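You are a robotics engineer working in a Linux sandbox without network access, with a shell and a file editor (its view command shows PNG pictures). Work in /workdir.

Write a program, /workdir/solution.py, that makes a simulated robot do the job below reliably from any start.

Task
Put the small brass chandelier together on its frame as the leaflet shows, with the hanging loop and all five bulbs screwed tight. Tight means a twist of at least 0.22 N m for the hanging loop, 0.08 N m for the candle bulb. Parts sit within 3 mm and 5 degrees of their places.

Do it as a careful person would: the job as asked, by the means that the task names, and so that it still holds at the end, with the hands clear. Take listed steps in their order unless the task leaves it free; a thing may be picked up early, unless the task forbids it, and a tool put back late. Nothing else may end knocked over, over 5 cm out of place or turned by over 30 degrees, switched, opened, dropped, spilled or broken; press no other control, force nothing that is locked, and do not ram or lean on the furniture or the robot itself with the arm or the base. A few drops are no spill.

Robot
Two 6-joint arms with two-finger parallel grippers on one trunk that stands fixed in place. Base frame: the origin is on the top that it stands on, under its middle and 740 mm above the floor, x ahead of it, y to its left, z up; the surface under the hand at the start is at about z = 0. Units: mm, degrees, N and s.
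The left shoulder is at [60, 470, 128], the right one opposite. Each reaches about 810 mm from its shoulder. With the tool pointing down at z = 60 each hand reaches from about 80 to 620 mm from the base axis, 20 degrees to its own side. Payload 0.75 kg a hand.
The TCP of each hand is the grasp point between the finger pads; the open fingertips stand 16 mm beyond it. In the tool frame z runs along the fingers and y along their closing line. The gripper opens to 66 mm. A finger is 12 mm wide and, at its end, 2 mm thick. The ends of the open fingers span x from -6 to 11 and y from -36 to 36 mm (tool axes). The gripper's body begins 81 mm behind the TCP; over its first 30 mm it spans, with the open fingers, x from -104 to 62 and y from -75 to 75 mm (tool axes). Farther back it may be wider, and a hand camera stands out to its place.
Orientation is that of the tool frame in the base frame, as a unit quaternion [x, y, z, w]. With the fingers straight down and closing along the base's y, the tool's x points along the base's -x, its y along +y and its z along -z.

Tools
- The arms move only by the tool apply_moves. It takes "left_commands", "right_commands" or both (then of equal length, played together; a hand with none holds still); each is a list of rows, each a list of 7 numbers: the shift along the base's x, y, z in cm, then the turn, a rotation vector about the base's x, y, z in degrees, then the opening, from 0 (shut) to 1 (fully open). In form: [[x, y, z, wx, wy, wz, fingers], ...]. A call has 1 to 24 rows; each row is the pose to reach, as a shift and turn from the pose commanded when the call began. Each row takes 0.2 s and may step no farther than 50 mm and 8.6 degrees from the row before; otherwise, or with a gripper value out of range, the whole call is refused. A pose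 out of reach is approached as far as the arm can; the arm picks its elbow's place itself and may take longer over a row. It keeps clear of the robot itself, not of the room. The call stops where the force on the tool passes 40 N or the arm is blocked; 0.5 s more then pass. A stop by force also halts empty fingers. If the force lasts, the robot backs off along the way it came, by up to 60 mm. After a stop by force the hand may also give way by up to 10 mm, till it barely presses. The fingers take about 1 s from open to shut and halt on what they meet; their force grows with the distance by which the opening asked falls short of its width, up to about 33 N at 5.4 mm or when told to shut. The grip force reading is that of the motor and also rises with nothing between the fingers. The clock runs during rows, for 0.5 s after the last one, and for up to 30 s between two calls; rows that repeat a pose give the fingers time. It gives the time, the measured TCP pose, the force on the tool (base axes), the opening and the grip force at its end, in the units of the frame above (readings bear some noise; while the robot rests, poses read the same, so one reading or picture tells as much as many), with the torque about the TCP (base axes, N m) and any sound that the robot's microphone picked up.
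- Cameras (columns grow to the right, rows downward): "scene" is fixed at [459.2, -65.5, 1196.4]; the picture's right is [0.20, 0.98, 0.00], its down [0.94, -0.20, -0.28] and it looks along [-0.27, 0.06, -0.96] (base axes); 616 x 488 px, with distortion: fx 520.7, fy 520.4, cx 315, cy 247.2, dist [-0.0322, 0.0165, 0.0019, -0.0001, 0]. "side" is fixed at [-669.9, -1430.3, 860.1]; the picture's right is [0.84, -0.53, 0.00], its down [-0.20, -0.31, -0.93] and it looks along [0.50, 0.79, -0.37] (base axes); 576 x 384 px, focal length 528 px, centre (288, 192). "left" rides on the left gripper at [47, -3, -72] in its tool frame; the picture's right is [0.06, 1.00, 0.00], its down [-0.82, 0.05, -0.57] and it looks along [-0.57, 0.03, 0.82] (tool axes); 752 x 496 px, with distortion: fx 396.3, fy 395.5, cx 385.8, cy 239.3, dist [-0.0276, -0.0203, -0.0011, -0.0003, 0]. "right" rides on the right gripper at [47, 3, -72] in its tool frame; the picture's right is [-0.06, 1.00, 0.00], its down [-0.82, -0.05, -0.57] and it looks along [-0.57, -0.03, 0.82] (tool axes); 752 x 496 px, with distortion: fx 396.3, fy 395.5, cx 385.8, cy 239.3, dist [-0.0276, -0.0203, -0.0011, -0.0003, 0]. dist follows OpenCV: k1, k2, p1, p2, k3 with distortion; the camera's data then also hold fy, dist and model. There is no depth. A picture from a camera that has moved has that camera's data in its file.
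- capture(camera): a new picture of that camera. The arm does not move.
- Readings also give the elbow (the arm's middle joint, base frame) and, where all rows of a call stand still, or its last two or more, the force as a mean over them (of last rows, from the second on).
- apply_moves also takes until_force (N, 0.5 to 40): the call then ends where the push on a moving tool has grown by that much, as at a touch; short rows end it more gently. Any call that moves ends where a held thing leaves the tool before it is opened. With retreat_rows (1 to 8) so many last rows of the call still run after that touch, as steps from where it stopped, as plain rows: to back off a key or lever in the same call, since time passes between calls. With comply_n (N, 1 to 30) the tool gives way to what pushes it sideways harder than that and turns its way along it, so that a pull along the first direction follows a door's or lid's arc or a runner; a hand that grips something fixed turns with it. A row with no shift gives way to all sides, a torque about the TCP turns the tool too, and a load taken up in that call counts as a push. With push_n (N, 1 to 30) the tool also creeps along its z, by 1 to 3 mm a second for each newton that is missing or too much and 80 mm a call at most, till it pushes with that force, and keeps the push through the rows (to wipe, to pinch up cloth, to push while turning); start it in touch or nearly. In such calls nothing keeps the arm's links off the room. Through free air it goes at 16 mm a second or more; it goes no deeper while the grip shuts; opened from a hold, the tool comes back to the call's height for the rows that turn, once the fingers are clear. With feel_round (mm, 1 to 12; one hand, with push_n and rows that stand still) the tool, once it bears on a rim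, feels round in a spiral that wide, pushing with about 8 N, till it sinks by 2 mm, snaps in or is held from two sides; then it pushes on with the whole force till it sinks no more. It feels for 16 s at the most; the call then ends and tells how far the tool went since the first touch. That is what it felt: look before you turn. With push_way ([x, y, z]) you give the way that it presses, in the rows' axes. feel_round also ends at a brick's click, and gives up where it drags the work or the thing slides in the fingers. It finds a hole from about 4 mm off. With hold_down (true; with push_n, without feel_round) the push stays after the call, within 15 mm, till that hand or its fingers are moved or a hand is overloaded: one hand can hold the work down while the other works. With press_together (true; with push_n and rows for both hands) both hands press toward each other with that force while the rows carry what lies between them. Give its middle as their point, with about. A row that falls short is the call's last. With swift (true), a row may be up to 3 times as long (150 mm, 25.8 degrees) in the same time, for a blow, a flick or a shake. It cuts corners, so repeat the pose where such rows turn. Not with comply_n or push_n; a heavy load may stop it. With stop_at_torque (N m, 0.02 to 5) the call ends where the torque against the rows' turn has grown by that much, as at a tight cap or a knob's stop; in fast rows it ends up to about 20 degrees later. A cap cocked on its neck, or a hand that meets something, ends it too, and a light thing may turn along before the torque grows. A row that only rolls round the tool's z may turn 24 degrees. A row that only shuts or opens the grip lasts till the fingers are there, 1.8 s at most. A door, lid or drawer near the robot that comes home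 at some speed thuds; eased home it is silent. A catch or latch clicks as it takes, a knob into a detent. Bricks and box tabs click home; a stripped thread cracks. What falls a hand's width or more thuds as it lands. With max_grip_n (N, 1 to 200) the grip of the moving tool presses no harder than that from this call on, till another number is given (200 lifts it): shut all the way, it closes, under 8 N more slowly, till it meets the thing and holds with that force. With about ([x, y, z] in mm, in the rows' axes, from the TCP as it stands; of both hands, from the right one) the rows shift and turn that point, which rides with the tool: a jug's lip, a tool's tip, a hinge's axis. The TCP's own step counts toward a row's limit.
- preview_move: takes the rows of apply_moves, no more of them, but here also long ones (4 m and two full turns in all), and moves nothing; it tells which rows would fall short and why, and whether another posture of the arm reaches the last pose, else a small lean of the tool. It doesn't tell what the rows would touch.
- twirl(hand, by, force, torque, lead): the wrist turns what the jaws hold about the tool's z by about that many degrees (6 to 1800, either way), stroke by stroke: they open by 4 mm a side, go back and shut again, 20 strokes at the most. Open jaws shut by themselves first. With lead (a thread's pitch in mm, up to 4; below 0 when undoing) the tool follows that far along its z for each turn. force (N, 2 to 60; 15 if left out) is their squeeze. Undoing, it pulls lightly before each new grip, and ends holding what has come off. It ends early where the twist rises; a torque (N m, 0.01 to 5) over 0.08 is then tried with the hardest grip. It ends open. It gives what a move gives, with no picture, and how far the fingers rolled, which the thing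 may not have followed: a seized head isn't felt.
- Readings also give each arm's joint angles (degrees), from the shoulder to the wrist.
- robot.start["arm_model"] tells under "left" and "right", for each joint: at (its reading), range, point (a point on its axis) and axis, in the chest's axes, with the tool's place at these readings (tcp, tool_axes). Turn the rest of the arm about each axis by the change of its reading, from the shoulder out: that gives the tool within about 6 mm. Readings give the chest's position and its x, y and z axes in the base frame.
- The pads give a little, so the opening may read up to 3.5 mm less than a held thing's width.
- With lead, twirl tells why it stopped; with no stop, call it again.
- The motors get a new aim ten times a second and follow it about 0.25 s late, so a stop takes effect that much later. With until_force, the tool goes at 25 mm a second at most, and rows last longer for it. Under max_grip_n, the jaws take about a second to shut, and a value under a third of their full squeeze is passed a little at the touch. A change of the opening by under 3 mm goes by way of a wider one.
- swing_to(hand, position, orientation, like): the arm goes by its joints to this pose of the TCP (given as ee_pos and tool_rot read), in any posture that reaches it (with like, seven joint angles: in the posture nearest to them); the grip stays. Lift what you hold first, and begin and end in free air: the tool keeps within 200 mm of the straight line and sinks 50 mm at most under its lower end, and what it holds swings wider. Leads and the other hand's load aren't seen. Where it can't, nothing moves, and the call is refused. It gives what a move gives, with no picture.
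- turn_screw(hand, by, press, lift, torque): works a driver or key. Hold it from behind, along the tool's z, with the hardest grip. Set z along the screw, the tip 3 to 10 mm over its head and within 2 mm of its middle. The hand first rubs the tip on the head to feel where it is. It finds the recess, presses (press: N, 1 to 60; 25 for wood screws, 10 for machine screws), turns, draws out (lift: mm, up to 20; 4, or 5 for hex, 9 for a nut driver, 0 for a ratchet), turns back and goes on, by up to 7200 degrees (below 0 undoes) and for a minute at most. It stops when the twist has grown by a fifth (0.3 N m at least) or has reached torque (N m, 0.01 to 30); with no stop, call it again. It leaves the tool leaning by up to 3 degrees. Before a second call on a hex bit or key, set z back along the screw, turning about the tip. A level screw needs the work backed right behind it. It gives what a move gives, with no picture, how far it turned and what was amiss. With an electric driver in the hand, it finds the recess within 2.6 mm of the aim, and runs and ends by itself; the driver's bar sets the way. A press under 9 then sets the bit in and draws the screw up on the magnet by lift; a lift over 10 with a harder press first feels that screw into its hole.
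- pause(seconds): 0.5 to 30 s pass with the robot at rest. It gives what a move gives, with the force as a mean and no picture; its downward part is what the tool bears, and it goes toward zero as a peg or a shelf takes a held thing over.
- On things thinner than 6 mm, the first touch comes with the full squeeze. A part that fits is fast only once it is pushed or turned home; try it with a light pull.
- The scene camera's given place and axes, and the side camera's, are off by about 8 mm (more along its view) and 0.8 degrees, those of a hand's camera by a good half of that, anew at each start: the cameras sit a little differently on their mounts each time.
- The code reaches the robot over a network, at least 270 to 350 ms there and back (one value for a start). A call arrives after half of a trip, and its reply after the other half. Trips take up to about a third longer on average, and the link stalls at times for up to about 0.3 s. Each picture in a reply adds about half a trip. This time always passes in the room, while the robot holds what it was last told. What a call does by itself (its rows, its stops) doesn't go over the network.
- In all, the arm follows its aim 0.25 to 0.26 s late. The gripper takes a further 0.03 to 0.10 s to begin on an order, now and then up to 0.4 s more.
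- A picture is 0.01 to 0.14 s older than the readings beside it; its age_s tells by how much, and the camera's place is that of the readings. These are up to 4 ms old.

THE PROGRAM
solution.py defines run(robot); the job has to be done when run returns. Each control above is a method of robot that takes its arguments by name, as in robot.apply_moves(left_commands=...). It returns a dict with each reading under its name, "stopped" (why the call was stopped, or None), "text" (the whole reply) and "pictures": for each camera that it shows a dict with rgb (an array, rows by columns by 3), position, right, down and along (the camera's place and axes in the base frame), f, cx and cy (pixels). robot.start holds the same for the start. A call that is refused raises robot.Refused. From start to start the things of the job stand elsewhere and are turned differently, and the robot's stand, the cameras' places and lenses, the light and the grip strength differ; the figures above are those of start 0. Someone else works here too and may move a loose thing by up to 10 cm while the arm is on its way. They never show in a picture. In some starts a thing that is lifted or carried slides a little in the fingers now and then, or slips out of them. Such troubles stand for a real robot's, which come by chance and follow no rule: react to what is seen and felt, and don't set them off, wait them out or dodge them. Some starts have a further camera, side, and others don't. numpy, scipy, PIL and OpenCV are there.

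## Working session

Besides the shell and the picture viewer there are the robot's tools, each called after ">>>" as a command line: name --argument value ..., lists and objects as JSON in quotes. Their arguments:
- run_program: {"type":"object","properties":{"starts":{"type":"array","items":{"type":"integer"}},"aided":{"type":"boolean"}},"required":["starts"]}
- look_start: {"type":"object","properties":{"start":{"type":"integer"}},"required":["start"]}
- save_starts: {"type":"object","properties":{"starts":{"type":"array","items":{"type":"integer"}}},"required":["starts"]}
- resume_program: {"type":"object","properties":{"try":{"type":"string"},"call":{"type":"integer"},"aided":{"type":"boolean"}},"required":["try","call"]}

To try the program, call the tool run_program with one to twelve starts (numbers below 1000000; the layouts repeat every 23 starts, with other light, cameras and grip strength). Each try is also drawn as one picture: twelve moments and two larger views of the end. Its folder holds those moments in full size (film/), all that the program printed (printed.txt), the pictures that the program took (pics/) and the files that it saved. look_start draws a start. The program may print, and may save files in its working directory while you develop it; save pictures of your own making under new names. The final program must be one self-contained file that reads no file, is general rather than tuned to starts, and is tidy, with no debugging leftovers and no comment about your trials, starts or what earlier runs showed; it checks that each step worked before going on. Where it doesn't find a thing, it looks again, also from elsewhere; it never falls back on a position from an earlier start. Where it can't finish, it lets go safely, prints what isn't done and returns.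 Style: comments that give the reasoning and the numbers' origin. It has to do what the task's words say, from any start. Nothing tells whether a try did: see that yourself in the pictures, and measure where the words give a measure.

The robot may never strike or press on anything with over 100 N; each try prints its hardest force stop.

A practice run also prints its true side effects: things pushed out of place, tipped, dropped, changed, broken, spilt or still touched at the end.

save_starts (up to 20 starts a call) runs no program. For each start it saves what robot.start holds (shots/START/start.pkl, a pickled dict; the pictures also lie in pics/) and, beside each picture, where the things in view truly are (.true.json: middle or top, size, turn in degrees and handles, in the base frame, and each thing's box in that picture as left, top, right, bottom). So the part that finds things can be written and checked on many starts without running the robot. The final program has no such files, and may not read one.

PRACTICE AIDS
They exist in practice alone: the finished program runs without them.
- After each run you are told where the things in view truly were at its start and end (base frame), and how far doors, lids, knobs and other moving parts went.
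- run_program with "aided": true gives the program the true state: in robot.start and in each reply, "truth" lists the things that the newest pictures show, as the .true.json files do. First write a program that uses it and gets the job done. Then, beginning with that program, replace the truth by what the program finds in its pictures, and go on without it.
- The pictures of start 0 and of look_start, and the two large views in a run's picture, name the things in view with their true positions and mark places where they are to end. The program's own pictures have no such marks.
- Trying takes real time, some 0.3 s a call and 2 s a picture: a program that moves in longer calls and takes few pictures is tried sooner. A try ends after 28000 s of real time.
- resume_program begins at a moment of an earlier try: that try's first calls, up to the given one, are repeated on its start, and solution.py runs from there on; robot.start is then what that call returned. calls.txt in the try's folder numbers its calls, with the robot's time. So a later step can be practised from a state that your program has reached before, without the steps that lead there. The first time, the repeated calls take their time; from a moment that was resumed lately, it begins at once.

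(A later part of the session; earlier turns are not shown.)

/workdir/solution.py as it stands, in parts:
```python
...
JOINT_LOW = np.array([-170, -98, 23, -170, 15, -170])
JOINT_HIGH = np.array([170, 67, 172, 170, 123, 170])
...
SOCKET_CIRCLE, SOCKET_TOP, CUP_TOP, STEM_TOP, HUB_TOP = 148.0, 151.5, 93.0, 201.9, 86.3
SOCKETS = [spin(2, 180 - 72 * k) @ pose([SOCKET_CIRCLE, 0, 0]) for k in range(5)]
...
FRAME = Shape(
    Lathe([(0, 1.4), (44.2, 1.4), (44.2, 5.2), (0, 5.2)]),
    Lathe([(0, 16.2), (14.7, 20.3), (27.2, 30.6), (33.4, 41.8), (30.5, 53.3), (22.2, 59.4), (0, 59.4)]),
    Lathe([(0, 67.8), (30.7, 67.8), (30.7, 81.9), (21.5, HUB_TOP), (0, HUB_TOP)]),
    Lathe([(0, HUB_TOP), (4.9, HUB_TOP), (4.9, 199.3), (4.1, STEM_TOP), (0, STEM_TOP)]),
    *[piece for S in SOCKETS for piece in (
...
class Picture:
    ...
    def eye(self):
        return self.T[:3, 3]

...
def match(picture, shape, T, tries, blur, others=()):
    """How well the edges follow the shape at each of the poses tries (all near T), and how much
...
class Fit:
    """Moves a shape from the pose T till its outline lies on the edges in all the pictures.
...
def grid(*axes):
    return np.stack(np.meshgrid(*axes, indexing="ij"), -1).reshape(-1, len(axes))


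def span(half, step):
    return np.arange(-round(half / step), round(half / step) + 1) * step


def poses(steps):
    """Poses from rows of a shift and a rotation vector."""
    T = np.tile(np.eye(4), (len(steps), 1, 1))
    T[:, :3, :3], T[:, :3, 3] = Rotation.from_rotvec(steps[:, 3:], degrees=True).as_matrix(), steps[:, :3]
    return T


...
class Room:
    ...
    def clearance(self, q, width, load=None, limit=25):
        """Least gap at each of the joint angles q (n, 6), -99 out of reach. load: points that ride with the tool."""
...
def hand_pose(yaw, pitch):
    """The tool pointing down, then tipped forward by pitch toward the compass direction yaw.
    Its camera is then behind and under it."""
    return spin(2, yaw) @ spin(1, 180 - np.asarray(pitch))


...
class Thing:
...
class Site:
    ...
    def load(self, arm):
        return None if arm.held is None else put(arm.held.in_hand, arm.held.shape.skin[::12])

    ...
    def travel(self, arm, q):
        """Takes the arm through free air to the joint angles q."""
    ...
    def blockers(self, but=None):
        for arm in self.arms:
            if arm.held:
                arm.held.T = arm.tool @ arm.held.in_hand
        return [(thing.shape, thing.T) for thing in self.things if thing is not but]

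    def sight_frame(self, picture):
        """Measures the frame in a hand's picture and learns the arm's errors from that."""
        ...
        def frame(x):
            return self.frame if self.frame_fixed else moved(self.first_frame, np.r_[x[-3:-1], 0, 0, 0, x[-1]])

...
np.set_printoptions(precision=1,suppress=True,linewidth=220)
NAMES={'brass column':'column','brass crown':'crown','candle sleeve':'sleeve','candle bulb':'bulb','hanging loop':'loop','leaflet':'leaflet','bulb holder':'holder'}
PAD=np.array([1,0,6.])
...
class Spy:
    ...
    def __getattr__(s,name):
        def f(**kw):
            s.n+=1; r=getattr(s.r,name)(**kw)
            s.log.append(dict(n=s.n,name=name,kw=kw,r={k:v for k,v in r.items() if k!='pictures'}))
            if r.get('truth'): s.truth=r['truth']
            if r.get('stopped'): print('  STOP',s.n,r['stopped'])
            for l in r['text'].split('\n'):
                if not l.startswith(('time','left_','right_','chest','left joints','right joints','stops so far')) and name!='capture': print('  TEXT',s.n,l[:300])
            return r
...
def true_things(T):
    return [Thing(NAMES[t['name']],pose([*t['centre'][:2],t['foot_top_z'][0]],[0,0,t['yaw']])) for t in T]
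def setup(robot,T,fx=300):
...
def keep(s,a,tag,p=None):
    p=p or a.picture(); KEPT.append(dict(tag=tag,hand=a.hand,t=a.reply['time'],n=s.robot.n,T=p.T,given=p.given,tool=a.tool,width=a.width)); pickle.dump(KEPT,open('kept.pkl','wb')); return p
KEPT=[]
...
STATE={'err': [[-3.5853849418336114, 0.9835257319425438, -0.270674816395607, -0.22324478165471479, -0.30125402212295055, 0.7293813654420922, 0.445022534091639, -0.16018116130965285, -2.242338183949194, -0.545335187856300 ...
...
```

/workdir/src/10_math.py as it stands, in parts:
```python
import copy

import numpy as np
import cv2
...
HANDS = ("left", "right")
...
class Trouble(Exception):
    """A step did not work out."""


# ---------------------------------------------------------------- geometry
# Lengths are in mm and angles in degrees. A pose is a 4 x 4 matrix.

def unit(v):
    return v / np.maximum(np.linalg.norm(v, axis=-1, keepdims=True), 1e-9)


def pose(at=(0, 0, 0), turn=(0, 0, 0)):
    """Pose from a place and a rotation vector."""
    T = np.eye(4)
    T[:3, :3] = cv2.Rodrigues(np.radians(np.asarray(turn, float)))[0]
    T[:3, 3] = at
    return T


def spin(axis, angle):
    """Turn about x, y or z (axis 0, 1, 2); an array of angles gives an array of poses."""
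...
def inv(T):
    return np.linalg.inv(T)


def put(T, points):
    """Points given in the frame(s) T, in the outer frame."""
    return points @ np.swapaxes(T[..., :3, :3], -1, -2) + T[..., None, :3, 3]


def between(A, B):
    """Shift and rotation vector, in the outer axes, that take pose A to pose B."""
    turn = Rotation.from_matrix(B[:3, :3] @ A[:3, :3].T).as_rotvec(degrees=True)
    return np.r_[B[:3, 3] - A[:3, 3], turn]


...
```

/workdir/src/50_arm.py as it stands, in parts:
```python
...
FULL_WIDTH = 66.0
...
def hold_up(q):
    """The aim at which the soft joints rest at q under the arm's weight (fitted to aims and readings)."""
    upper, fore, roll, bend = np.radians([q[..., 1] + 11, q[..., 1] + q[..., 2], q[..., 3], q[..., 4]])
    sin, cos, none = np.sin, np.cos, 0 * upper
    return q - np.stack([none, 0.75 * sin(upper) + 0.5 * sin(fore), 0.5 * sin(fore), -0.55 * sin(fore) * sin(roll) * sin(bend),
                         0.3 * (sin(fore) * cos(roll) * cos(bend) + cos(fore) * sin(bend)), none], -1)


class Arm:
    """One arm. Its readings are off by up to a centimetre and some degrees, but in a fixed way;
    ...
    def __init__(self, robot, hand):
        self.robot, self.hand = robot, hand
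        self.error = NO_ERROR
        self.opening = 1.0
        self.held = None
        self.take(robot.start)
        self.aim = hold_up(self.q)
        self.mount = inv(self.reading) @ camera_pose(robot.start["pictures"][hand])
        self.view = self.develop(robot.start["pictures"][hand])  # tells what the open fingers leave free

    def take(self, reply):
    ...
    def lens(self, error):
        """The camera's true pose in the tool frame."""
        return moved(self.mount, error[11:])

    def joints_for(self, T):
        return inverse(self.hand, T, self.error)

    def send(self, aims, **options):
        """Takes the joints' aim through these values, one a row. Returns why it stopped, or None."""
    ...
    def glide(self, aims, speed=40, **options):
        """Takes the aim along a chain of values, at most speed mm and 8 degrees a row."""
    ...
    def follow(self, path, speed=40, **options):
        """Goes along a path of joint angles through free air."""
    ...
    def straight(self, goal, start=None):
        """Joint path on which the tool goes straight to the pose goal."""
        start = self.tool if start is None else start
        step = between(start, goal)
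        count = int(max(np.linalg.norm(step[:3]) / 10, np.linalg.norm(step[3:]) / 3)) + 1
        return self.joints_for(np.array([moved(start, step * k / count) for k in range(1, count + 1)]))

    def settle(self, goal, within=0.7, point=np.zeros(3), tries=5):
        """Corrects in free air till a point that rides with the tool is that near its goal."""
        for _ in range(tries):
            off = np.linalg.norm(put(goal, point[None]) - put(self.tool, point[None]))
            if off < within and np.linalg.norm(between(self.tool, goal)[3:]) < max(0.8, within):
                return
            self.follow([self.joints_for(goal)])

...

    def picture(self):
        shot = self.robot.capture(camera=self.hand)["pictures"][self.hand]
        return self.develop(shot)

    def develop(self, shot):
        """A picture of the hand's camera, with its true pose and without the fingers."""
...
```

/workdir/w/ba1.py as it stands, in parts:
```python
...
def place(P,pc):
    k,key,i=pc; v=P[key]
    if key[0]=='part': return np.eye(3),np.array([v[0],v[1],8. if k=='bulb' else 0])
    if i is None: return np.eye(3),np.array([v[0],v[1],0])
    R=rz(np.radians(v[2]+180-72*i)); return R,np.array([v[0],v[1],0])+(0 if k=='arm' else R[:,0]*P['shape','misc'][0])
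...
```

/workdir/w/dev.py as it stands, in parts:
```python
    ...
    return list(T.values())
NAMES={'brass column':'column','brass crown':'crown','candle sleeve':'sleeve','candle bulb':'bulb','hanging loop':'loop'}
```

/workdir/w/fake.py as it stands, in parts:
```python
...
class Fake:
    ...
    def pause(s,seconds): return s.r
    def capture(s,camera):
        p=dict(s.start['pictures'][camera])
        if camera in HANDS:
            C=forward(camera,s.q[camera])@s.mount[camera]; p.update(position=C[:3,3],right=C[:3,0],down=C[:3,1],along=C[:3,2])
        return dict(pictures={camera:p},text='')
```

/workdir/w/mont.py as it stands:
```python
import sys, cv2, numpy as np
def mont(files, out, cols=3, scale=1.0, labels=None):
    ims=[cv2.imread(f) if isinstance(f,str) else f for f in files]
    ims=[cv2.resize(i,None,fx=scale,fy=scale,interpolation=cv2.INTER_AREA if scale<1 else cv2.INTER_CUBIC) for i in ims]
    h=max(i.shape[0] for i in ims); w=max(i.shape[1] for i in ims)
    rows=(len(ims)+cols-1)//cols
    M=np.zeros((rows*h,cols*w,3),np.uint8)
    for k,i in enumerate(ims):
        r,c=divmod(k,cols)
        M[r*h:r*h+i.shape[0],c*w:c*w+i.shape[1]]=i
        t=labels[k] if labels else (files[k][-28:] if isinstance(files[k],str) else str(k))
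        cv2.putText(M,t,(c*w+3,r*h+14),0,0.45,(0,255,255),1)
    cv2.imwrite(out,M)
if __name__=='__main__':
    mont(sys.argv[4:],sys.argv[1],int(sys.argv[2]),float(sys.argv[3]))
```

View /workdir/start0/pics/000_scene.png

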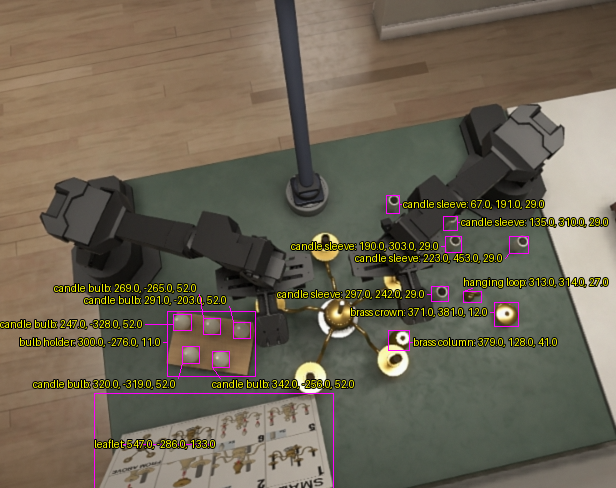

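```bash
cd /workdir; cat > src/80_hands.py <<'EOF'


# ---------------------------------------------------------- handling a part

# How a part is gripped: at which height over its foot, how far along the fingers, how wide it is
# there, with what force, and the hand's best pitch. At 45 degrees the hand's camera looks level
# and sees both the part's foot and what it is to go on.
Grip = namedtuple("Grip", "height depth width force pitch")
GRIPS = {"column": Grip(28, 6, 45, 200, 45), "crown": Grip(18, 6, 51, 200, 35), "loop": Grip(34, 1, 6.6, 200, 45),
         "sleeve": Grip(40, 6, 24, 20, 45), "bulb": Grip(46, 6, 34, 15, 20)}
# Where a part goes: its foot's pose when it is home, and the heights of its foot when it meets the
# stem or socket and when it will sink no farther by itself.
Place = namedtuple("Place", "name kind seat mouth rest")
YAWS = np.arange(-180, 180, 7.5)


def grip_on(kind, yaw, pitch):
    """The tool's pose in the frame of the part that it grips."""
    grip = GRIPS[kind]
    return pose([0, 0, grip.height]) @ hand_pose(yaw, pitch) @ pose([-1, 0, -grip.depth])


def open_for(kind):
    return min(FULL_WIDTH, max(GRIPS[kind].width, 24) + 22)


def drawn_back(tool, share=1.0):
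    """The tool on its way from a grip: back along the fingers, and a little up."""
    return pose([0, 0, 15 * share]) @ tool @ pose([0, 0, -55 * share])


def at_height(T, z):
    return pose([0, 0, z - T[2, 3]]) @ T


def rate(room, tools, width):
    """How good each chain of tool poses (a list of arrays of poses) is: clear of things and of the
    joints' ends. Below 0 it can't be done."""
    q = room.arm.joints_for(np.stack(tools, -3))
    slack = np.minimum(q - JOINT_LOW, JOINT_HIGH - q).min((-1, -2))
    ok = (slack > 1) & (abs(np.diff(q, axis=-2)).max((-1, -2)) < 70)
    gap = np.full(ok.shape, -99.0)
    gap[ok] = room.clearance(q[ok].reshape(-1, 6), width, limit=14).reshape(-1, len(tools)).min(1)
    return np.where(gap > 2, gap + 0.3 * np.minimum(slack, 25), -99)


class Hands(Site):
    """Picking a part up, putting it on and screwing it down."""

    def rate_place(self, room, place, in_hand):
        """Rates, for each of YAWS, putting on a part that is held so (in_hand may be an array of poses)."""
        def tool(z, turn=0):
            return at_height(place.seat, z) @ spin(2, YAWS + turn) @ inv(in_hand)[..., None, :, :]

        turns = (-20, -40, -60) if place.kind in THREADS else ()
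        chain = [tool(place.mouth + 25), tool(place.mouth), tool(place.rest), *[tool(place.rest, turn) for turn in turns]]
        return rate(room, chain + [drawn_back(chain[-1], 0.5), drawn_back(chain[-1])], open_for(place.kind))

    def choose_grip(self, arm, place, things):
        """The part, and the grip on it, with which it is best both picked up and put in its place."""
        kind, pitches = place.kind, np.arange(-65, 66, 5.0)
        placing = self.rate_place(self.room(arm), place, inv(grip_on(kind, 0, pitches))).max(1)
        placing -= 0.15 * abs(pitches - GRIPS[kind].pitch)
        best = (-50, None, None)
        for thing in things:
            pitch, yaw = grid(np.flatnonzero(placing > -50), [-180, 0] if kind == "loop" else YAWS).T
            pitch = pitch.astype(int)
            grips = grip_on(kind, yaw, pitches[pitch])
            tools = thing.T @ grips
            score = placing[pitch] + rate(self.room(arm, [thing]), [drawn_back(tools), drawn_back(tools, 0.5), tools,
                                          pose([0, 0, 25]) @ tools, pose([0, 0, 50]) @ tools], open_for(kind))
            if len(score) and score.max() > best[0]:
                best = (score.max(), thing, grips[score.argmax()])
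                info = yaw[score.argmax()], pitches[pitch[score.argmax()]], placing[pitch[score.argmax()]]  #DBG
        if best[1] is None:
            raise Trouble(f"the {arm.hand} hand finds no grip on the {kind}")
        note("grip", kind, best[1].T[:3, 3], "yaw,pitch,placing", info, "score", best[0])  #DBG
        return best[1:]

    def spot(self, arm, thing):
        """Measures a part anew from close by. False if it is no longer there."""
        picture, others = arm.picture(), self.blockers(thing)
        pivot = pose(put(thing.T, thing.shape.middle[None])[0])
        tries = pivot @ poses(grid(span(6, 1.5), span(6, 1.5), span(3, 1.5), [0], [0], [0])) @ inv(pivot) @ thing.T
        T = tries[match(picture, thing.shape, thing.T, tries, 2.5, others)[0].argmax()]
        fit = Fit([picture], thing.shape, T, pivot, [4, 4, 2, 0.5, 0.5, 3], (8, 6, 4, 3, 3), others, guess=thing.T)
        note("spot", thing.kind, between(thing.T, fit.T), fit.seen, round(fit.share, 2), picture=picture, T=fit.T, thing=thing)  #DBG
        if fit.share < 0.5 or fit.hits < 25:
            return False
        thing.T = fit.T
        return True

    def measure_held(self, arm, picture):
        """Measures how the part sits in the fingers."""
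        thing, tool = arm.held, picture.T @ inv(arm.lens(arm.error))
        guess, pivot = tool @ thing.in_hand, tool @ pose([1, 0, GRIPS[thing.kind].depth])
        tries = pivot @ poses(grid(span(3, 1.5), span(1.5, 1.5), span(4, 2), span(4, 4), span(12, 3), [0])) @ inv(pivot) @ guess
        T = tries[match(picture, thing.shape, guess, tries, 2.5)[0].argmax()]
        fit = Fit([picture], thing.shape, T, pivot, [3, 1.5, 3, 1, 6, 3], (10, 8, 6, 4, 3, 3), guess=guess)
        note("held", between(np.eye(4), inv(pivot) @ fit.T @ inv(guess) @ pivot), fit.seen, round(fit.share, 2), picture=picture, T=fit.T, thing=thing)  #DBG
        thing.in_hand = inv(tool) @ fit.T

    def pick(self, arm, thing, grip):
        kind = thing.kind
        self.travel(arm, arm.joints_for(drawn_back(thing.T @ grip)))
        arm.grip(open_for(kind))
        if not self.spot(arm, thing):
            raise Lost(thing)
        arm.follow(arm.straight(thing.T @ grip), speed=15)
        if not self.spot(arm, thing):
            arm.follow(arm.straight(drawn_back(arm.tool)), speed=15)
            raise Lost(thing)
        arm.settle(thing.T @ grip, 1.2)
        arm.shut(GRIPS[kind].force)
        note("shut", arm.width, between(thing.T @ grip, arm.tool))  #DBG
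        if not -4 < arm.width - GRIPS[kind].width < 3:
            self.let_go(arm, kind)
            raise Lost(thing)
        thing.in_hand, arm.held = inv(arm.tool) @ thing.T, thing
        arm.follow(arm.straight(pose([0, 0, 50]) @ arm.tool), speed=15)
        self.measure_held(arm, arm.picture())

    def let_go(self, arm, kind):
        arm.relax()
        arm.held = None
        arm.grip(open_for(kind))
        arm.follow(arm.straight(drawn_back(arm.tool)), speed=15)

    def put_on(self, arm, place):
        """Takes the held part to its place and lowers it till it rests."""
        thing = arm.held
        score = self.rate_place(self.room(arm), place, thing.in_hand)
        if score.max() < 0:
            raise Trouble(f"the {arm.hand} hand can't bring the {thing.kind} to its place")
        turn = spin(2, YAWS[(score + np.roll(score, 1) + np.roll(score, -1) + 10 * score).argmax()])
        seat = place.seat

        def tool(z):
            return at_height(seat, z) @ turn @ inv(thing.in_hand)

        def height():
            note("  foot", (arm.tool @ thing.in_hand)[:3, 3] - at_height(seat, place.mouth)[:3, 3], "tilt", (arm.tool @ thing.in_hand)[:2, 2] * 57.3, "F", arm.force, "w", arm.width)  #DBG
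            return (arm.tool @ thing.in_hand)[2, 3]

        self.travel(arm, arm.joints_for(tool(place.mouth + 25)))
        for attempt in range(5):
            arm.follow(arm.straight(tool(place.mouth + 14)), speed=10)
            picture = arm.picture()
            self.measure_held(arm, picture)
            self.sight_frame(picture)
            # What is left of the arm's errors at this very place shows as a small shift of the frame.
            fit = Fit([picture], FRAME, self.frame, at_height(place.seat, place.mouth), [1, 1, 1, 0.3, 0.3, 0.3], (4, 3, 2), self.blockers())
            seat = fit.T @ inv(self.frame) @ place.seat
            note("local", between(place.seat, seat), fit.seen, round(fit.share, 2), picture=picture, T=fit.T)  #DBG
            arm.follow(arm.straight(tool(place.mouth + 5)), speed=10)
            arm.settle(tool(place.mouth + 4), 0.6, thing.in_hand[:3, 3])
            height()  #DBG
            arm.follow(arm.straight(tool(place.mouth - 8)), speed=5)
            if height() > place.mouth - 3:
                arm.feel_round()
            if height() < place.mouth - min(3, (place.mouth - place.rest) / 2):
                break
        else:
            raise Trouble(f"the {thing.kind} does not go on")
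        if height() > place.rest + 1:
            arm.follow(arm.straight(tool(place.rest - 5)), speed=10)
        if height() > place.rest + 3:
            raise Trouble(f"the {thing.kind} sticks")
        return tool(place.rest)

    def turn(self, arm, tool, place, angle, **options):
        """Turns the hand from the pose tool about the part's axis, clockwise from above if angle is above 0."""
        turns = spin(2, np.linspace(0, -angle, int(abs(angle) / 4) + 2))
        return arm.follow(arm.joints_for(place.seat @ turns @ inv(place.seat) @ tool), **options)

    def choose_stroke(self, arm, place, thing):
        """The longest clockwise turn that the hand can give the part: its angle, and the yaw and pitch at its start."""
        room, best = self.room(arm, [thing]), (0, 0, 0)
        for pitch in THREADS[place.kind].pitches:
            tools = at_height(place.seat, thing.T[2, 3]) @ grip_on(place.kind, YAWS, pitch)
            free = rate(room, [tools, np.roll(tools, 1, 0)], FULL_WIDTH) > 7
            for first in range(len(YAWS)):
                angle = 7.5 * np.argmin(np.r_[np.roll(free[::-1], first + 1), False])
                if angle > best[0] + (15 if pitch != best[2] else 0):
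                    best = (angle, YAWS[first], pitch)
        return best


Thread = namedtuple("Thread", "lead pitches")
THREADS = {"loop": Thread(1.0, (45, 50, 55)), "bulb": Thread(2.54, (0, 10, 20, 30, 45))}
EOF
python3 - <<'EOF'
import re
p='/workdir/src/10_math.py'; s=open(p).read()
s=s.replace('import copy\n','import copy\nfrom collections import namedtuple\n')
s=s.replace('''    """A step did not work out."""
''','''    """A step did not work out."""


class Lost(Trouble):
    """A part is not where it was thought to be."""

    def __init__(self, thing):
        super().__init__(f"the {thing.kind} is not where it was")
        self.thing = thing
''')
open(p,'w').write(s)
p='/workdir/src/50_arm.py'; s=open(p).read()
s=s.replace('''    def picture(self):''','''    def shut(self, force):
        self.grip(0, force)
        self.take(self.robot.pause(seconds=0.5))

    def relax(self):
        """Takes the aim back to where the hand is, so that it presses on nothing."""
        self.glide([hold_up(self.q)], speed=15)

    def feel_round(self):
        """Presses down, and spirals outward if the held part bears on a rim."""
        self.send([self.aim] * 2, push_n=6, feel_round=4, push_way=[0, 0, -1])
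        self.aim = hold_up(self.q)

    def picture(self):''')
open(p,'w').write(s)
EOF
cat > w/xl2.py <<'EOF'
import pickle,time as _time
np.set_printoptions(precision=1,suppress=True,linewidth=220)
np.set_printoptions(legacy='1.25')
NAMES={'brass column':'column','brass crown':'crown','candle sleeve':'sleeve','candle bulb':'bulb','hanging loop':'loop','leaflet':'leaflet','bulb holder':'holder'}
LOG=[]; KEPT=[]; SPY=[None]
def _f(x):
    if isinstance(x,(float,np.floating)): return str(round(float(x),2))
    if isinstance(x,tuple): return '('+' '.join(map(_f,x))+')'
    return str(x)
def note(*a,picture=None,T=None,thing=None):
    s=SPY[0]; txt=' '.join(map(_f,a)); tag=''
    if picture is not None:
        KEPT.append(dict(tag=txt,hand=picture.arm.hand,n=s.n,shot=picture.shot,T=picture.T,given=picture.given,tool=picture.T@inv(picture.arm.lens(picture.arm.error)),width=picture.arm.width,fit=T,kind=thing.kind if thing else 'frame')); tag=f'[k{len(KEPT)-1}]'
    if thing is not None and s.truth:
        c=put(T,thing.shape.middle[None])[0]; L=[t for t in s.truth if NAMES.get(t['name'])==thing.kind]
        if L: t=min(L,key=lambda t:np.linalg.norm(t['centre']-c)); tag+=f" est-truth {c-t['centre']} tilt {t['tilt']}"
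    print(s.n,txt,tag)
_develop=Arm.develop
def _dev(self,shot):
    p=_develop(self,shot); p.shot=SPY[0].shots; return p
Arm.develop=_dev
_run=globals().get('run')
def run(robot):
    t0=_time.process_time()
    try: (globals().get('xrun') or _run)(Spy(robot))
    finally: pickle.dump(LOG,open('log.pkl','wb')); pickle.dump(KEPT,open('kept.pkl','wb')); print('cpu',round(_time.process_time()-t0),'calls',SPY[0].n)
class Spy:
    def __init__(s,robot): s.r=robot; s.start=robot.start; s.Refused=robot.Refused; s.n=0; s.shots=0; s.truth=robot.start.get('truth'); SPY[0]=s
    def __getattr__(s,name):
        def f(**kw):
            s.n+=1; r=getattr(s.r,name)(**kw); s.shots+=name=='capture'
            LOG.append(dict(n=s.n,name=name,kw=kw,r={k:v for k,v in r.items() if k!='pictures'}))
            if name=='capture': s.truth=r.get('truth')
            if r.get('stopped'): print('  STOP',s.n,r['stopped'][:200])
            for l in r['text'].split('\n'):
                if not l.startswith(('time','left_','right_','chest','left joints','right joints','stops so far','stopped')) and name!='capture': print('  TEXT',s.n,l[:200])
            return r
        return f
def resume(sp,cls,fx=300):
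    P={h:sp.r.capture(camera=h)['pictures'][h] for h in HANDS}; sp.start=dict(sp.r.pause(seconds=.5),pictures=P)
    s=cls(sp); s.frame=s.first_frame=np.array(STATE.get('frame',pose([fx,10,0]))); s.frame_fixed=True; s.floor=0; sp.n=STATE['n']+3
    for k,T,H in STATE['things']: t=Thing(k,np.array(T)); t.in_hand=None if H is None else np.array(H); s.things.append(t)
    for i,a in enumerate(s.arms):
        a.error=np.array(STATE['err'][i]); a.view=a.develop(P[a.hand])
        if 'aim' in STATE:
            a.aim=np.array(STATE['aim'][i]); a.opening=STATE['opening'][i]; a.held=None if STATE['held'][i] is None else s.things[STATE['held'][i]]
    s.margin=lambda a:20
    s.sight_frame=lambda p:True
    return s
def dump(s,name):
    pickle.dump(dict(frame=s.frame.tolist(),err=[a.error.tolist() for a in s.arms],things=[(t.kind,t.T.tolist(),None if t.in_hand is None else t.in_hand.tolist()) for t in s.things],n=s.robot.n,
      aim=[a.aim.tolist() for a in s.arms],opening=[a.opening for a in s.arms],held=[s.things.index(a.held) if a.held else None for a in s.arms]),open(name+'.pkl','wb')); print('MARK',name,s.robot.n)
def truth_of(s,arm,kind,near):
    arm.picture(); L=[t for t in s.robot.truth or [] if NAMES.get(t['name'])==kind]
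    if L: t=min(L,key=lambda t:np.linalg.norm(t['centre']-near)); print('   truth',{k:v for k,v in t.items() if k not in('box','name','size')})
def park(s,a):
    sg=1 if a.hand=='left' else -1
    s.travel(a,a.joints_for(pose([200,sg*330,330])@hand_pose(-sg*45,25)))
EOF
cat > w/mk.py <<'EOF'
# mk.py [experiment.py|-] [state.pkl]  : debug build ; mk.py final : tidy build
import sys,glob,json,pickle,numpy as np
src=''.join(open(f).read() for f in sorted(glob.glob('/workdir/src/[0-9]*.py')))
if sys.argv[1:]==['final']:
    out=''.join(l for l in src.splitlines(True) if '#DBG' not in l)
else:
    S=json.loads(json.dumps(pickle.load(open(sys.argv[2],'rb')),default=lambda a:a.tolist())) if len(sys.argv)>2 else None
    out=src+'\n'+open('/workdir/w/xl2.py').read()+f'STATE={S!r}\n'+(open(sys.argv[1]).read() if sys.argv[1:] and sys.argv[1]!='-' else '')
    if S: print('resume at',S['n'])
open('/workdir/solution.py','w').write(out); compile(out,'solution.py','exec')
EOF
cat > w/x9.py <<'EOF'
def xpick(s,a,place):
    for k in range(3):
        t,g=s.choose_grip(a,place,[t for t in s.things if t.kind==place.kind and not getattr(t,'done',0)])
        try: s.pick(a,t,g); t.done=1; return t
        except Lost:
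            print('lost'); s.travel(a,a.joints_for(pose([0,0,230])@t.T@hand_pose(-30,-10))); a.picture()
            x=min([x for x in s.robot.truth if NAMES[x['name']]==t.kind],key=lambda x:np.linalg.norm(x['centre']-t.T[:3,3])); t.T=pose([*x['centre'][:2],x['foot_top_z'][0]],[0,0,x['yaw']])
def xrun(robot):
    s=resume(robot,Hands); L,R=s.arms
    for kind,z in (('column',86.3),('crown',168)):
        pl=Place(kind,kind,s.frame@pose([0,0,z]),STEM_TOP,z); t=xpick(s,L,pl); s.put_on(L,pl); s.let_go(L,kind); t.T=pl.seat; s.spot(L,t); t.T=pl.seat
    pl=Place('loop','loop',s.frame@pose([0,0,191.6]),STEM_TOP,STEM_TOP-3); t=xpick(s,L,pl); tool=s.put_on(L,pl); c=pl.seat[:3,3]
    truth_of(s,L,'loop',c)
    for k in range(3):
        tool=pose([0,0,-3*(k==0)])@tool
        st=s.turn(L,tool,pl,20); tool=pl.seat@spin(2,-20)@inv(pl.seat)@tool; note('turned',st,between(tool,L.tool),L.force,L.moment*100); truth_of(s,L,'loop',c)
    z0=L.tool[2,3]; L.follow(L.straight(pose([0,0,12])@tool),speed=5); note('pull',L.tool[2,3]-z0,L.force); truth_of(s,L,'loop',c)
    if L.tool[2,3]-z0>5: return
    L.relax(); t.T=at_height(pl.seat,(L.tool@t.in_hand)[2,3]); L.held=None; L.grip(66); truth_of(s,L,'loop',c)
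    angle,yaw,pitch=s.choose_stroke(L,pl,t); note('stroke',angle,yaw,pitch); angle=min(angle,180)
    tool=at_height(pl.seat,t.T[2,3])@grip_on('loop',yaw,pitch)
    L.follow(L.straight(tool))
    dump(s,'loopfree')
    for k in range(24):
        L.shut(200); note('shut',L.width,between(tool,L.tool),L.moment*100)
        st=s.turn(L,tool,pl,angle,stop_at_torque=.3); end=pl.seat@spin(2,-angle)@inv(pl.seat)@tool
        note('turned',st,between(end,L.tool),L.force,L.moment*100,L.width)
        if k%2 or st: truth_of(s,L,'loop',c)
        if st:
            here=L.tool; back=between(here,tool)[5]%360; here=pl.seat@spin(2,-back)@inv(pl.seat)@tool
            for j in range(1,9):
                L.glide([hold_up(L.joints_for(pl.seat@spin(2,-2.5*j)@inv(pl.seat)@here))]); note(' more',between(here,L.tool),L.force,L.moment*100,L.width)
                if L.moment[2]>.9: break
            truth_of(s,L,'loop',c)
            if L.moment[2]>.5: break
            end=here
        L.relax(); L.grip(66); s.turn(L,end,pl,-(between(end,tool)[5]%360))
    s.let_go(L,'loop'); truth_of(s,L,'loop',c)
EOF
python3 w/mk.py w/x9.py w/calib14.pkl; sed -i 's/\[0-8\]\*/[0-9]*/' w/dev.py; echo "def note(*a,**k): pass" >> w/dev.py; python3 - <<'EOF'
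import pickle
S=pickle.load(open('/workdir/w/calib14.pkl','rb')); print(S.keys(),S['n'])
EOF
cat > /tmp/t1.py <<'EOF'
import sys; sys.path.insert(0,'/workdir/w')
from fake import *
def note(*a,**k): print(*a)
import dev; dev.note=note
S=pickle.load(open('/workdir/w/calib14.pkl','rb'))
s=Hands(Fake(14)); s.frame=pose([300,10,0]); s.floor=0
s.things=[Thing(k,np.array(T)) for k,T,H in S['things']]
L,R=s.arms
for a,sg in ((L,1),(R,-1)): a.q=a.joints_for(pose([200,sg*330,330])@hand_pose(-sg*45,25))
for kind,z,a,P,m,r in (('column',86.3,L,np.eye(4),STEM_TOP,86),('crown',168,L,np.eye(4),STEM_TOP,168),('loop',192,L,np.eye(4),STEM_TOP,199),*[('sleeve',93,L,SOCKETS[k],151.5,93) for k in (3,4,2,0,1)],*[('bulb',138,R,SOCKETS[k],151.5,145.5) for k in (2,1,0,3,4)]):
    t0=time.time(); pl=Place(kind,kind,s.frame@P@pose([0,0,z]),m,r)
    t,g=s.choose_grip(a,pl,[t for t in s.things if t.kind==kind and not hasattr(t,'done')]); t.done=1; t.T=pl.seat
    if kind in THREADS: print('   stroke',[s.choose_stroke(b,pl,t) for b in s.arms])
    print('   ',round(time.time()-t0,1))
EOF
OMP_NUM_THREADS=1 python3 /tmp/t1.py
```

```text
resume at 33
dict_keys(['err', 'things', 'n']) 33
grip column [410. 265.   0.] yaw,pitch,placing (np.float64(-30.0), np.float64(45.0), np.float64(21.173880037389775)) score 42.67388003738978
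    1.0
grip crown [377. 369.   0.] yaw,pitch,placing (np.float64(-180.0), np.float64(35.0), np.float64(21.5)) score 35.578901463932915
    1.4
grip loop [311. 449.   0.] yaw,pitch,placing (np.int64(-180), np.float64(35.0), np.float64(20.0)) score 41.5
   stroke [(np.float64(187.5), np.float64(30.0), 45), (np.float64(172.5), np.float64(150.0), 45)]
    0.5
grip sleeve [271. 223.   0.] yaw,pitch,placing (np.float64(-22.5), np.float64(55.0), np.float64(19.566272646474395)) score 41.066272646474395
    1.8
grip sleeve [233. 350.   0.] yaw,pitch,placing (np.float64(-7.5), np.float64(45.0), np.float64(21.020239783062063)) score 42.52023978306207
    1.5
grip sleeve [210. 189.   0.] yaw,pitch,placing (np.float64(112.5), np.float64(45.0), np.float64(21.058549869606317)) score 42.220972098769074
    2.2
grip sleeve [ 58. 274.   0.] yaw,pitch,placing (np.float64(82.5), np.float64(45.0), np.float64(21.093615922978717)) score 42.12020847764751
    1.5
grip sleeve [ 89. 329.   0.] yaw,pitch,placing (np.float64(-52.5), np.float64(40.0), np.float64(20.318667366137056)) score 40.196825982298634
    1.0
grip bulb [ 309. -332.    8.] yaw,pitch,placing (np.float64(-157.5), np.float64(50.0), np.float64(13.023758159488068)) score 34.52375815948807
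   stroke [(np.float64(330.0), np.float64(82.5), 0), (np.float64(75.0), np.float64(60.0), 45)]
    0.7
grip bulb [ 235. -332.    8.] yaw,pitch,placing (np.float64(-135.0), np.float64(45.0), np.float64(16.94887294277837)) score 38.448872942778365
   stroke [(np.float64(330.0), np.float64(0.0), 0), (np.float64(90.0), np.float64(7.5), 45)]
    0.7
grip bulb [ 265. -273.    8.] yaw,pitch,placing (np.float64(-157.5), np.float64(20.0), np.float64(21.5)) score 43.0
   stroke [(np.float64(337.5), np.float64(-90.0), 0), (np.float64(330.0), np.float64(67.5), 0)]
    2.5
grip bulb [ 295. -214.    8.] yaw,pitch,placing (np.float64(-142.5), np.float64(20.0), np.float64(21.5)) score 43.0
   stroke [(np.float64(90.0), np.float64(22.5), 45), (np.float64(330.0), np.float64(-112.5), 0)]
    1.2
grip bulb [ 339. -273.    8.] yaw,pitch,placing (np.float64(-165.0), np.float64(20.0), np.float64(21.5)) score 43.0
   stroke [(np.float64(105.0), np.float64(90.0), 45), (np.float64(330.0), np.float64(-30.0), 0)]
    1.1
```

>>> resume_program --try "012_start14" --call 33 --aided true

```text
start 14: the program crashed; ended at 161 s after 40 calls; force stops 0; side effects: none; picture: runs/022_start14/film.png
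truly, at the start (base frame, mm): brass column middle [410.0, 265.0, 41.0], turned -107.0 degrees; brass crown middle [377.0, 369.0, 12.0], turned -84.0 degrees; candle sleeve middle [89.0, 329.0, 29.0], turned -114.0 degrees; candle sleeve middle [58.0, 274.0, 29.0], turned -95.0 degrees; candle sleeve middle [210.0, 189.0, 29.0], turned -130.0 degrees; candle sleeve middle [233.0, 350.0, 29.0], turned -104.0 degrees; candle sleeve middle [271.0, 223.0, 29.0], turned -122.0 degrees; hanging loop middle [311.0, 449.0, 27.0], turned -124.0 degrees; candle bulb middle [295.0, -214.0, 52.0], turned -117.0 degrees; candle bulb middle [265.0, -273.0, 52.0], turned -117.0 degrees; candle bulb middle [235.0, -332.0, 52.0], turned -117.0 degrees; candle bulb middle [339.0, -273.0, 52.0], turned -117.0 degrees; candle bulb middle [309.0, -332.0, 52.0], turned -117.0 degrees; bulb holder middle [295.0, -288.0, 11.0], turned -117.0 degrees; leaflet middle [547.0, -206.0, 133.0], turned -87.0 degrees
truly, at the end (base frame, mm): brass column middle [301.0, 10.0, 127.0], turned -87.0 degrees; brass crown middle [375.0, 308.0, 12.0], turned -88.0 degrees; candle sleeve middle [89.0, 329.0, 29.0], turned -114.0 degrees; candle sleeve middle [58.0, 274.0, 29.0], turned -95.0 degrees; candle sleeve middle [210.0, 189.0, 29.0], turned -130.0 degrees; candle sleeve middle [233.0, 350.0, 29.0], turned -104.0 degrees; candle sleeve middle [271.0, 223.0, 29.0], turned -122.0 degrees; hanging loop middle [311.0, 449.0, 27.0], turned -124.0 degrees; candle bulb middle [295.0, -214.0, 52.0], turned -117.0 degrees; candle bulb middle [265.0, -273.0, 52.0], turned -117.0 degrees; candle bulb middle [235.0, -332.0, 52.0], turned -117.0 degrees; candle bulb middle [339.0, -273.0, 52.0], turned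 -117.0 degrees; candle bulb middle [309.0, -332.0, 52.0], turned -117.0 degrees; tall side middle [270.0, 724.0, 51.0], turned 0.0 degrees
37) score 42.87 
39 spot column [ 0.4  0.8 -0.7  0.   0.   0. ] 174 0.95 [k0] est-truth [ 0.4  0.7 -0.8] tilt 0
41 spot column [ 0.2  0.3 -0.3  0.1 -0.1 -0. ] 314 0.85 [k1] est-truth [ 0.5  0.9 -1.1] tilt 0
46 shut 43.9 [ 1.1  0.7  1.2  0.2 -0.4 -0.5] 
48 held [-1.7  1.9  1.4 -0.1  0.8  0.4] 271 0.87 [k2] est-truth [ 0.7  0.7 -1.1] tilt 1
51 held [-1.   0.1 -0.1 -0.2 -0.3  1.7] 268 0.86 [k3] est-truth [ 0.4  0.1 -1.3] tilt 1
51 local [ 0.2 -0.1 -0.1 -0.   0.1  0.1] 169 0.9 [k4]
57   foot [0.1 0.2 3.1] tilt [ 0.2 -0.1] F [-1.1 -0.4 -2.5] w 42.9 
58   foot [-0.7 -1.  -5.6] tilt [0.  0.3] F [ 3.5 -3.4 -0.8] w 42.9 
58   foot [-0.7 -1.  -5.6] tilt [0.  0.3] F [ 3.5 -3.4 -0.8] w 42.9 
58   foot [-0.7 -1.  -5.6] tilt [0.  0.3] F [ 3.5 -3.4 -0.8] w 42.9 
59   foot [  -0.4   -1.3 -116.4] tilt [0.1 0.7] F [ 2.2 -2.6  0.7] w 42.9 
63 spot column [ 1.   0.7 -1.1 -0.2  0.  -0. ] 174 0.82 [k5] est-truth [-0.   0.9 -1. ] tilt 0
63 grip crown [377. 369.   0.] yaw,pitch,placing (165.0 35.0 21.5) score 35.58 
67 spot crown [ 0.3 -0.7  0.6  0.3 -0.1 -0. ] 113 0.96 [k6] est-truth [ 0.3 -0.7  0.2] tilt 0
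69 spot crown [ 3.  -2.4 -0.7  0.   0.   0. ] 242 0.07 [k7] est-truth [ 5.3 57.9 -0.5] tilt 0
lost
cpu 3 calls 73
Traceback (most recent call last):
  File "solution.py", line 1152, in xpick
    try: s.pick(a,t,g); t.done=1; return t
         ~~~~~~^^^^^^^
  File "solution.py", line 1010, in pick
    raise Lost(thing)
<run_path>.Lost: the crown is not where it was

During handling of the above exception, another exception occurred:

Traceback (most recent call last):
  File "solution.py", line 1114, in run
    try: (globals().get('xrun') or _run)(Spy(robot))
         ~~~~~~~~~~~~~~~~~~~~~~~~~~~~~~~^^^^^^^^^^^^
  File "solution.py", line 1159, in xrun
    pl=Place(kind,kind,s.frame@pose([0,0,z]),STEM_TOP,z); t=xpick(s,L,pl); s.put_on(L,pl); s.let_go(L,kind); t.T=pl.seat; s.spot(L,t); t.T=pl.seat
                                                            ~~~~~^^^^^^^^
  File "solution.py", line 1155, in xpick
    x=min([x for x in s.robot.truth if NAMES[x['name']]==t.kind],key=lambda x:np.linalg.norm(x['centre']-t.T[:3,3])); t.T=pose([*x['centre'][:2],x['foot_top_z'][0]],[0,0,x['yaw']])
                                       ~~~~~^^^^^^^^^^^
KeyError: 'tall side'
```

```bash
cd /workdir; sed -i "s/NAMES\[x\['name'\]\]/NAMES.get(x['name'])/" w/x9.py; python3 w/mk.py w/x9.py w/calib14.pkl; grep -h -o '{"name": "tall side[^}]*}' shots/*/pics/*.true.json | head -5; grep -h -o '"name": "[a-z ]*"' shots/*/pics/*.true.json | sort | uniq -c
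```

```text
resume at 33
    128 "name": "brass column"
    128 "name": "brass crown"
    124 "name": "bulb holder"
    640 "name": "candle bulb"
    640 "name": "candle sleeve"
    128 "name": "hanging loop"
    128 "name": "leaflet"
```

>>> resume_program --try "012_start14" --call 33 --aided true

```text
start 14: the program ran to its end; ended at 507 s after 187 calls; force stops 0; side effects: none; picture: runs/023_start14/film.png
truly, at the start (base frame, mm): brass column middle [410.0, 265.0, 41.0], turned -107.0 degrees; brass crown middle [377.0, 369.0, 12.0], turned -84.0 degrees; candle sleeve middle [89.0, 329.0, 29.0], turned -114.0 degrees; candle sleeve middle [58.0, 274.0, 29.0], turned -95.0 degrees; candle sleeve middle [210.0, 189.0, 29.0], turned -130.0 degrees; candle sleeve middle [233.0, 350.0, 29.0], turned -104.0 degrees; candle sleeve middle [271.0, 223.0, 29.0], turned -122.0 degrees; hanging loop middle [311.0, 449.0, 27.0], turned -124.0 degrees; candle bulb middle [295.0, -214.0, 52.0], turned -117.0 degrees; candle bulb middle [265.0, -273.0, 52.0], turned -117.0 degrees; candle bulb middle [235.0, -332.0, 52.0], turned -117.0 degrees; candle bulb middle [339.0, -273.0, 52.0], turned -117.0 degrees; candle bulb middle [309.0, -332.0, 52.0], turned -117.0 degrees; bulb holder middle [295.0, -288.0, 11.0], turned -117.0 degrees; leaflet middle [547.0, -206.0, 133.0], turned -87.0 degrees
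truly, at the end (base frame, mm): brass column middle [300.0, 11.0, 127.0], turned -87.0 degrees; brass crown middle [300.0, 10.0, 180.0], turned -98.0 degrees; candle sleeve middle [89.0, 329.0, 29.0], turned -114.0 degrees; candle sleeve middle [58.0, 274.0, 29.0], turned -95.0 degrees; candle sleeve middle [210.0, 189.0, 29.0], turned -130.0 degrees; candle sleeve middle [233.0, 350.0, 29.0], turned -104.0 degrees; candle sleeve middle [271.0, 223.0, 29.0], turned -122.0 degrees; hanging loop middle [300.0, 10.0, 219.0], turned 100.0 degrees; candle bulb middle [295.0, -214.0, 52.0], turned -117.0 degrees; candle bulb middle [265.0, -273.0, 52.0], turned -117.0 degrees; candle bulb middle [235.0, -332.0, 52.0], turned -117.0 degrees; candle bulb middle [339.0, -273.0, 52.0], turned -117.0 degrees; candle bulb middle [309.0, -332.0, 52.0], turned -117.0 degrees; leaflet middle [547.0, -206.0, 133.0], turned -87.0 degrees; bulb holder middle [295.0, -288.0, 11.0], turned -117.0 degrees
3] [-17.  -1.   0.] 
157 turned None [ 0.5 -0.4  2.9 -1.3 -0.2  0.5] [-2.1  0.3  0.1] [11. -7. 16.] 2.0 
   truth {'centre': [300.0, 10.0, 224.0], 'yaw': 30.0, 'tilt': 0, 'foot_top_z': [197.0, 251.0]}
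163 shut 5.7 [-0.  -0.5  0.6 -0.1 -0.4  0.1] [ 1. -2. 11.] 
164 turned None [-2.9 -2.3  0.3 -0.3 -0.4 -0. ] [-4.9  1.9 -0.3] [ -2. -11.  11.] 5.9 
169 shut 5.8 [ 0.8  1.   6.1 -0.5 -0.1  0.2] [ 5. -5. -2.] 
170 turned None [-3.6 -3.7  5.2 -1.5 -0.4  0.1] [-3.3  0.3  1.1] [-13.   3.  11.] 5.8 
   truth {'centre': [300.0, 10.0, 223.0], 'yaw': 34.0, 'tilt': 0, 'foot_top_z': [196.0, 250.0]}
176 shut 5.6 [ 0.8  0.9  5.6 -0.5 -0.3  0.1] [ 8. -3. -3.] 
177 turned None [-3.4 -3.3  5.  -1.2 -0.3  0.3] [-3.  -1.1  0.8] [-7. -3. 11.] 5.5 
182 shut 6.0 [1.  1.2 2.  0.1 0.1 0.2] [ 3. -1.  7.] 
183 turned None [-3.2 -2.   2.   0.2 -0.2  0.2] [-3.3  1.5  0.1] [-5. -8. 14.] 5.6 
   truth {'centre': [300.0, 10.0, 221.0], 'yaw': 29.0, 'tilt': 0, 'foot_top_z': [194.0, 248.0]}
189 shut 6.1 [ 0.8  0.3  3.  -0.1  0.1  0.3] [2. 9. 1.] 
190 turned None [-3.4 -3.4  2.2 -1.4 -0.1  0. ] [-3.8  3.8  2.3] [-13.   2.   9.] 6.1 
195 shut 5.5 [ 0.5  0.5  4.  -0.3 -0.   0.2] [ 5. -1. -3.] 
196 turned None [-3.6 -3.2  3.3 -1.6 -0.3  0.3] [-2.2 -0.5 -0.2] [-6. -2. 10.] 5.4 
   truth {'centre': [300.0, 10.0, 220.0], 'yaw': 33.0, 'tilt': 0, 'foot_top_z': [193.0, 247.0]}
203 shut 5.5 [-0.9 -0.5  4.1 -0.2 -0.3  0.1] [-2. -3. -4.] 
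204 turned None [-1.8 -2.4  3.2 -1.6 -0.5  0.2] [-3.5  2.2  3.1] [-7.  4. 14.] 5.5 
209 shut 5.8 [ 0.8  0.7 -0.3  0.4 -0.   0.3] [5. 3. 9.] 
  STOP 210 stopped in row 16 (left hand): the torque grew by the amount asked; the commanded pose is now the measured one
210 turned stopped in row 16 (left hand): the torque grew by the amount asked; the commanded pose is now the measured one [-0.5 -4.6  0.2  0.7  0.1 72.6] [-1.9  4.8  4. ] [ 8. 12. -5.] 5.8 
   truth {'centre': [300.0, 10.0, 219.0], 'yaw': 102.0, 'tilt': 0, 'foot_top_z': [192.0, 246.0]}
212  more [-0.2 -4.4 -0.1 -0.2 -0.8 -2.5] [ 4.5 -9.4  0.4] [8. 0. 1.] 5.8 
213  more [ 0.1 -3.9 -0.2 -0.8 -1.1 -4.4] [  4.9 -13.2   1.1] [-11. -14.  14.] 5.8 
214  more [ 0.4 -3.8 -0.1 -1.1  0.1 -5.7] [  4.7 -13.8  -0.4] [-28. -37.  59.] 6.0 
215  more [ 0.5 -3.7 -0.1 -1.2  0.5 -7.8] [  4.  -14.5  -0.3] [-41. -42.  97.] 6.5 
   truth {'centre': [300.0, 10.0, 219.0], 'yaw': 101.0, 'tilt': 0, 'foot_top_z': [192.0, 246.0]}
   truth {'centre': [300.0, 10.0, 219.0], 'yaw': 100.0, 'tilt': 0, 'foot_top_z': [192.0, 246.0]}
cpu 8 calls 220
```

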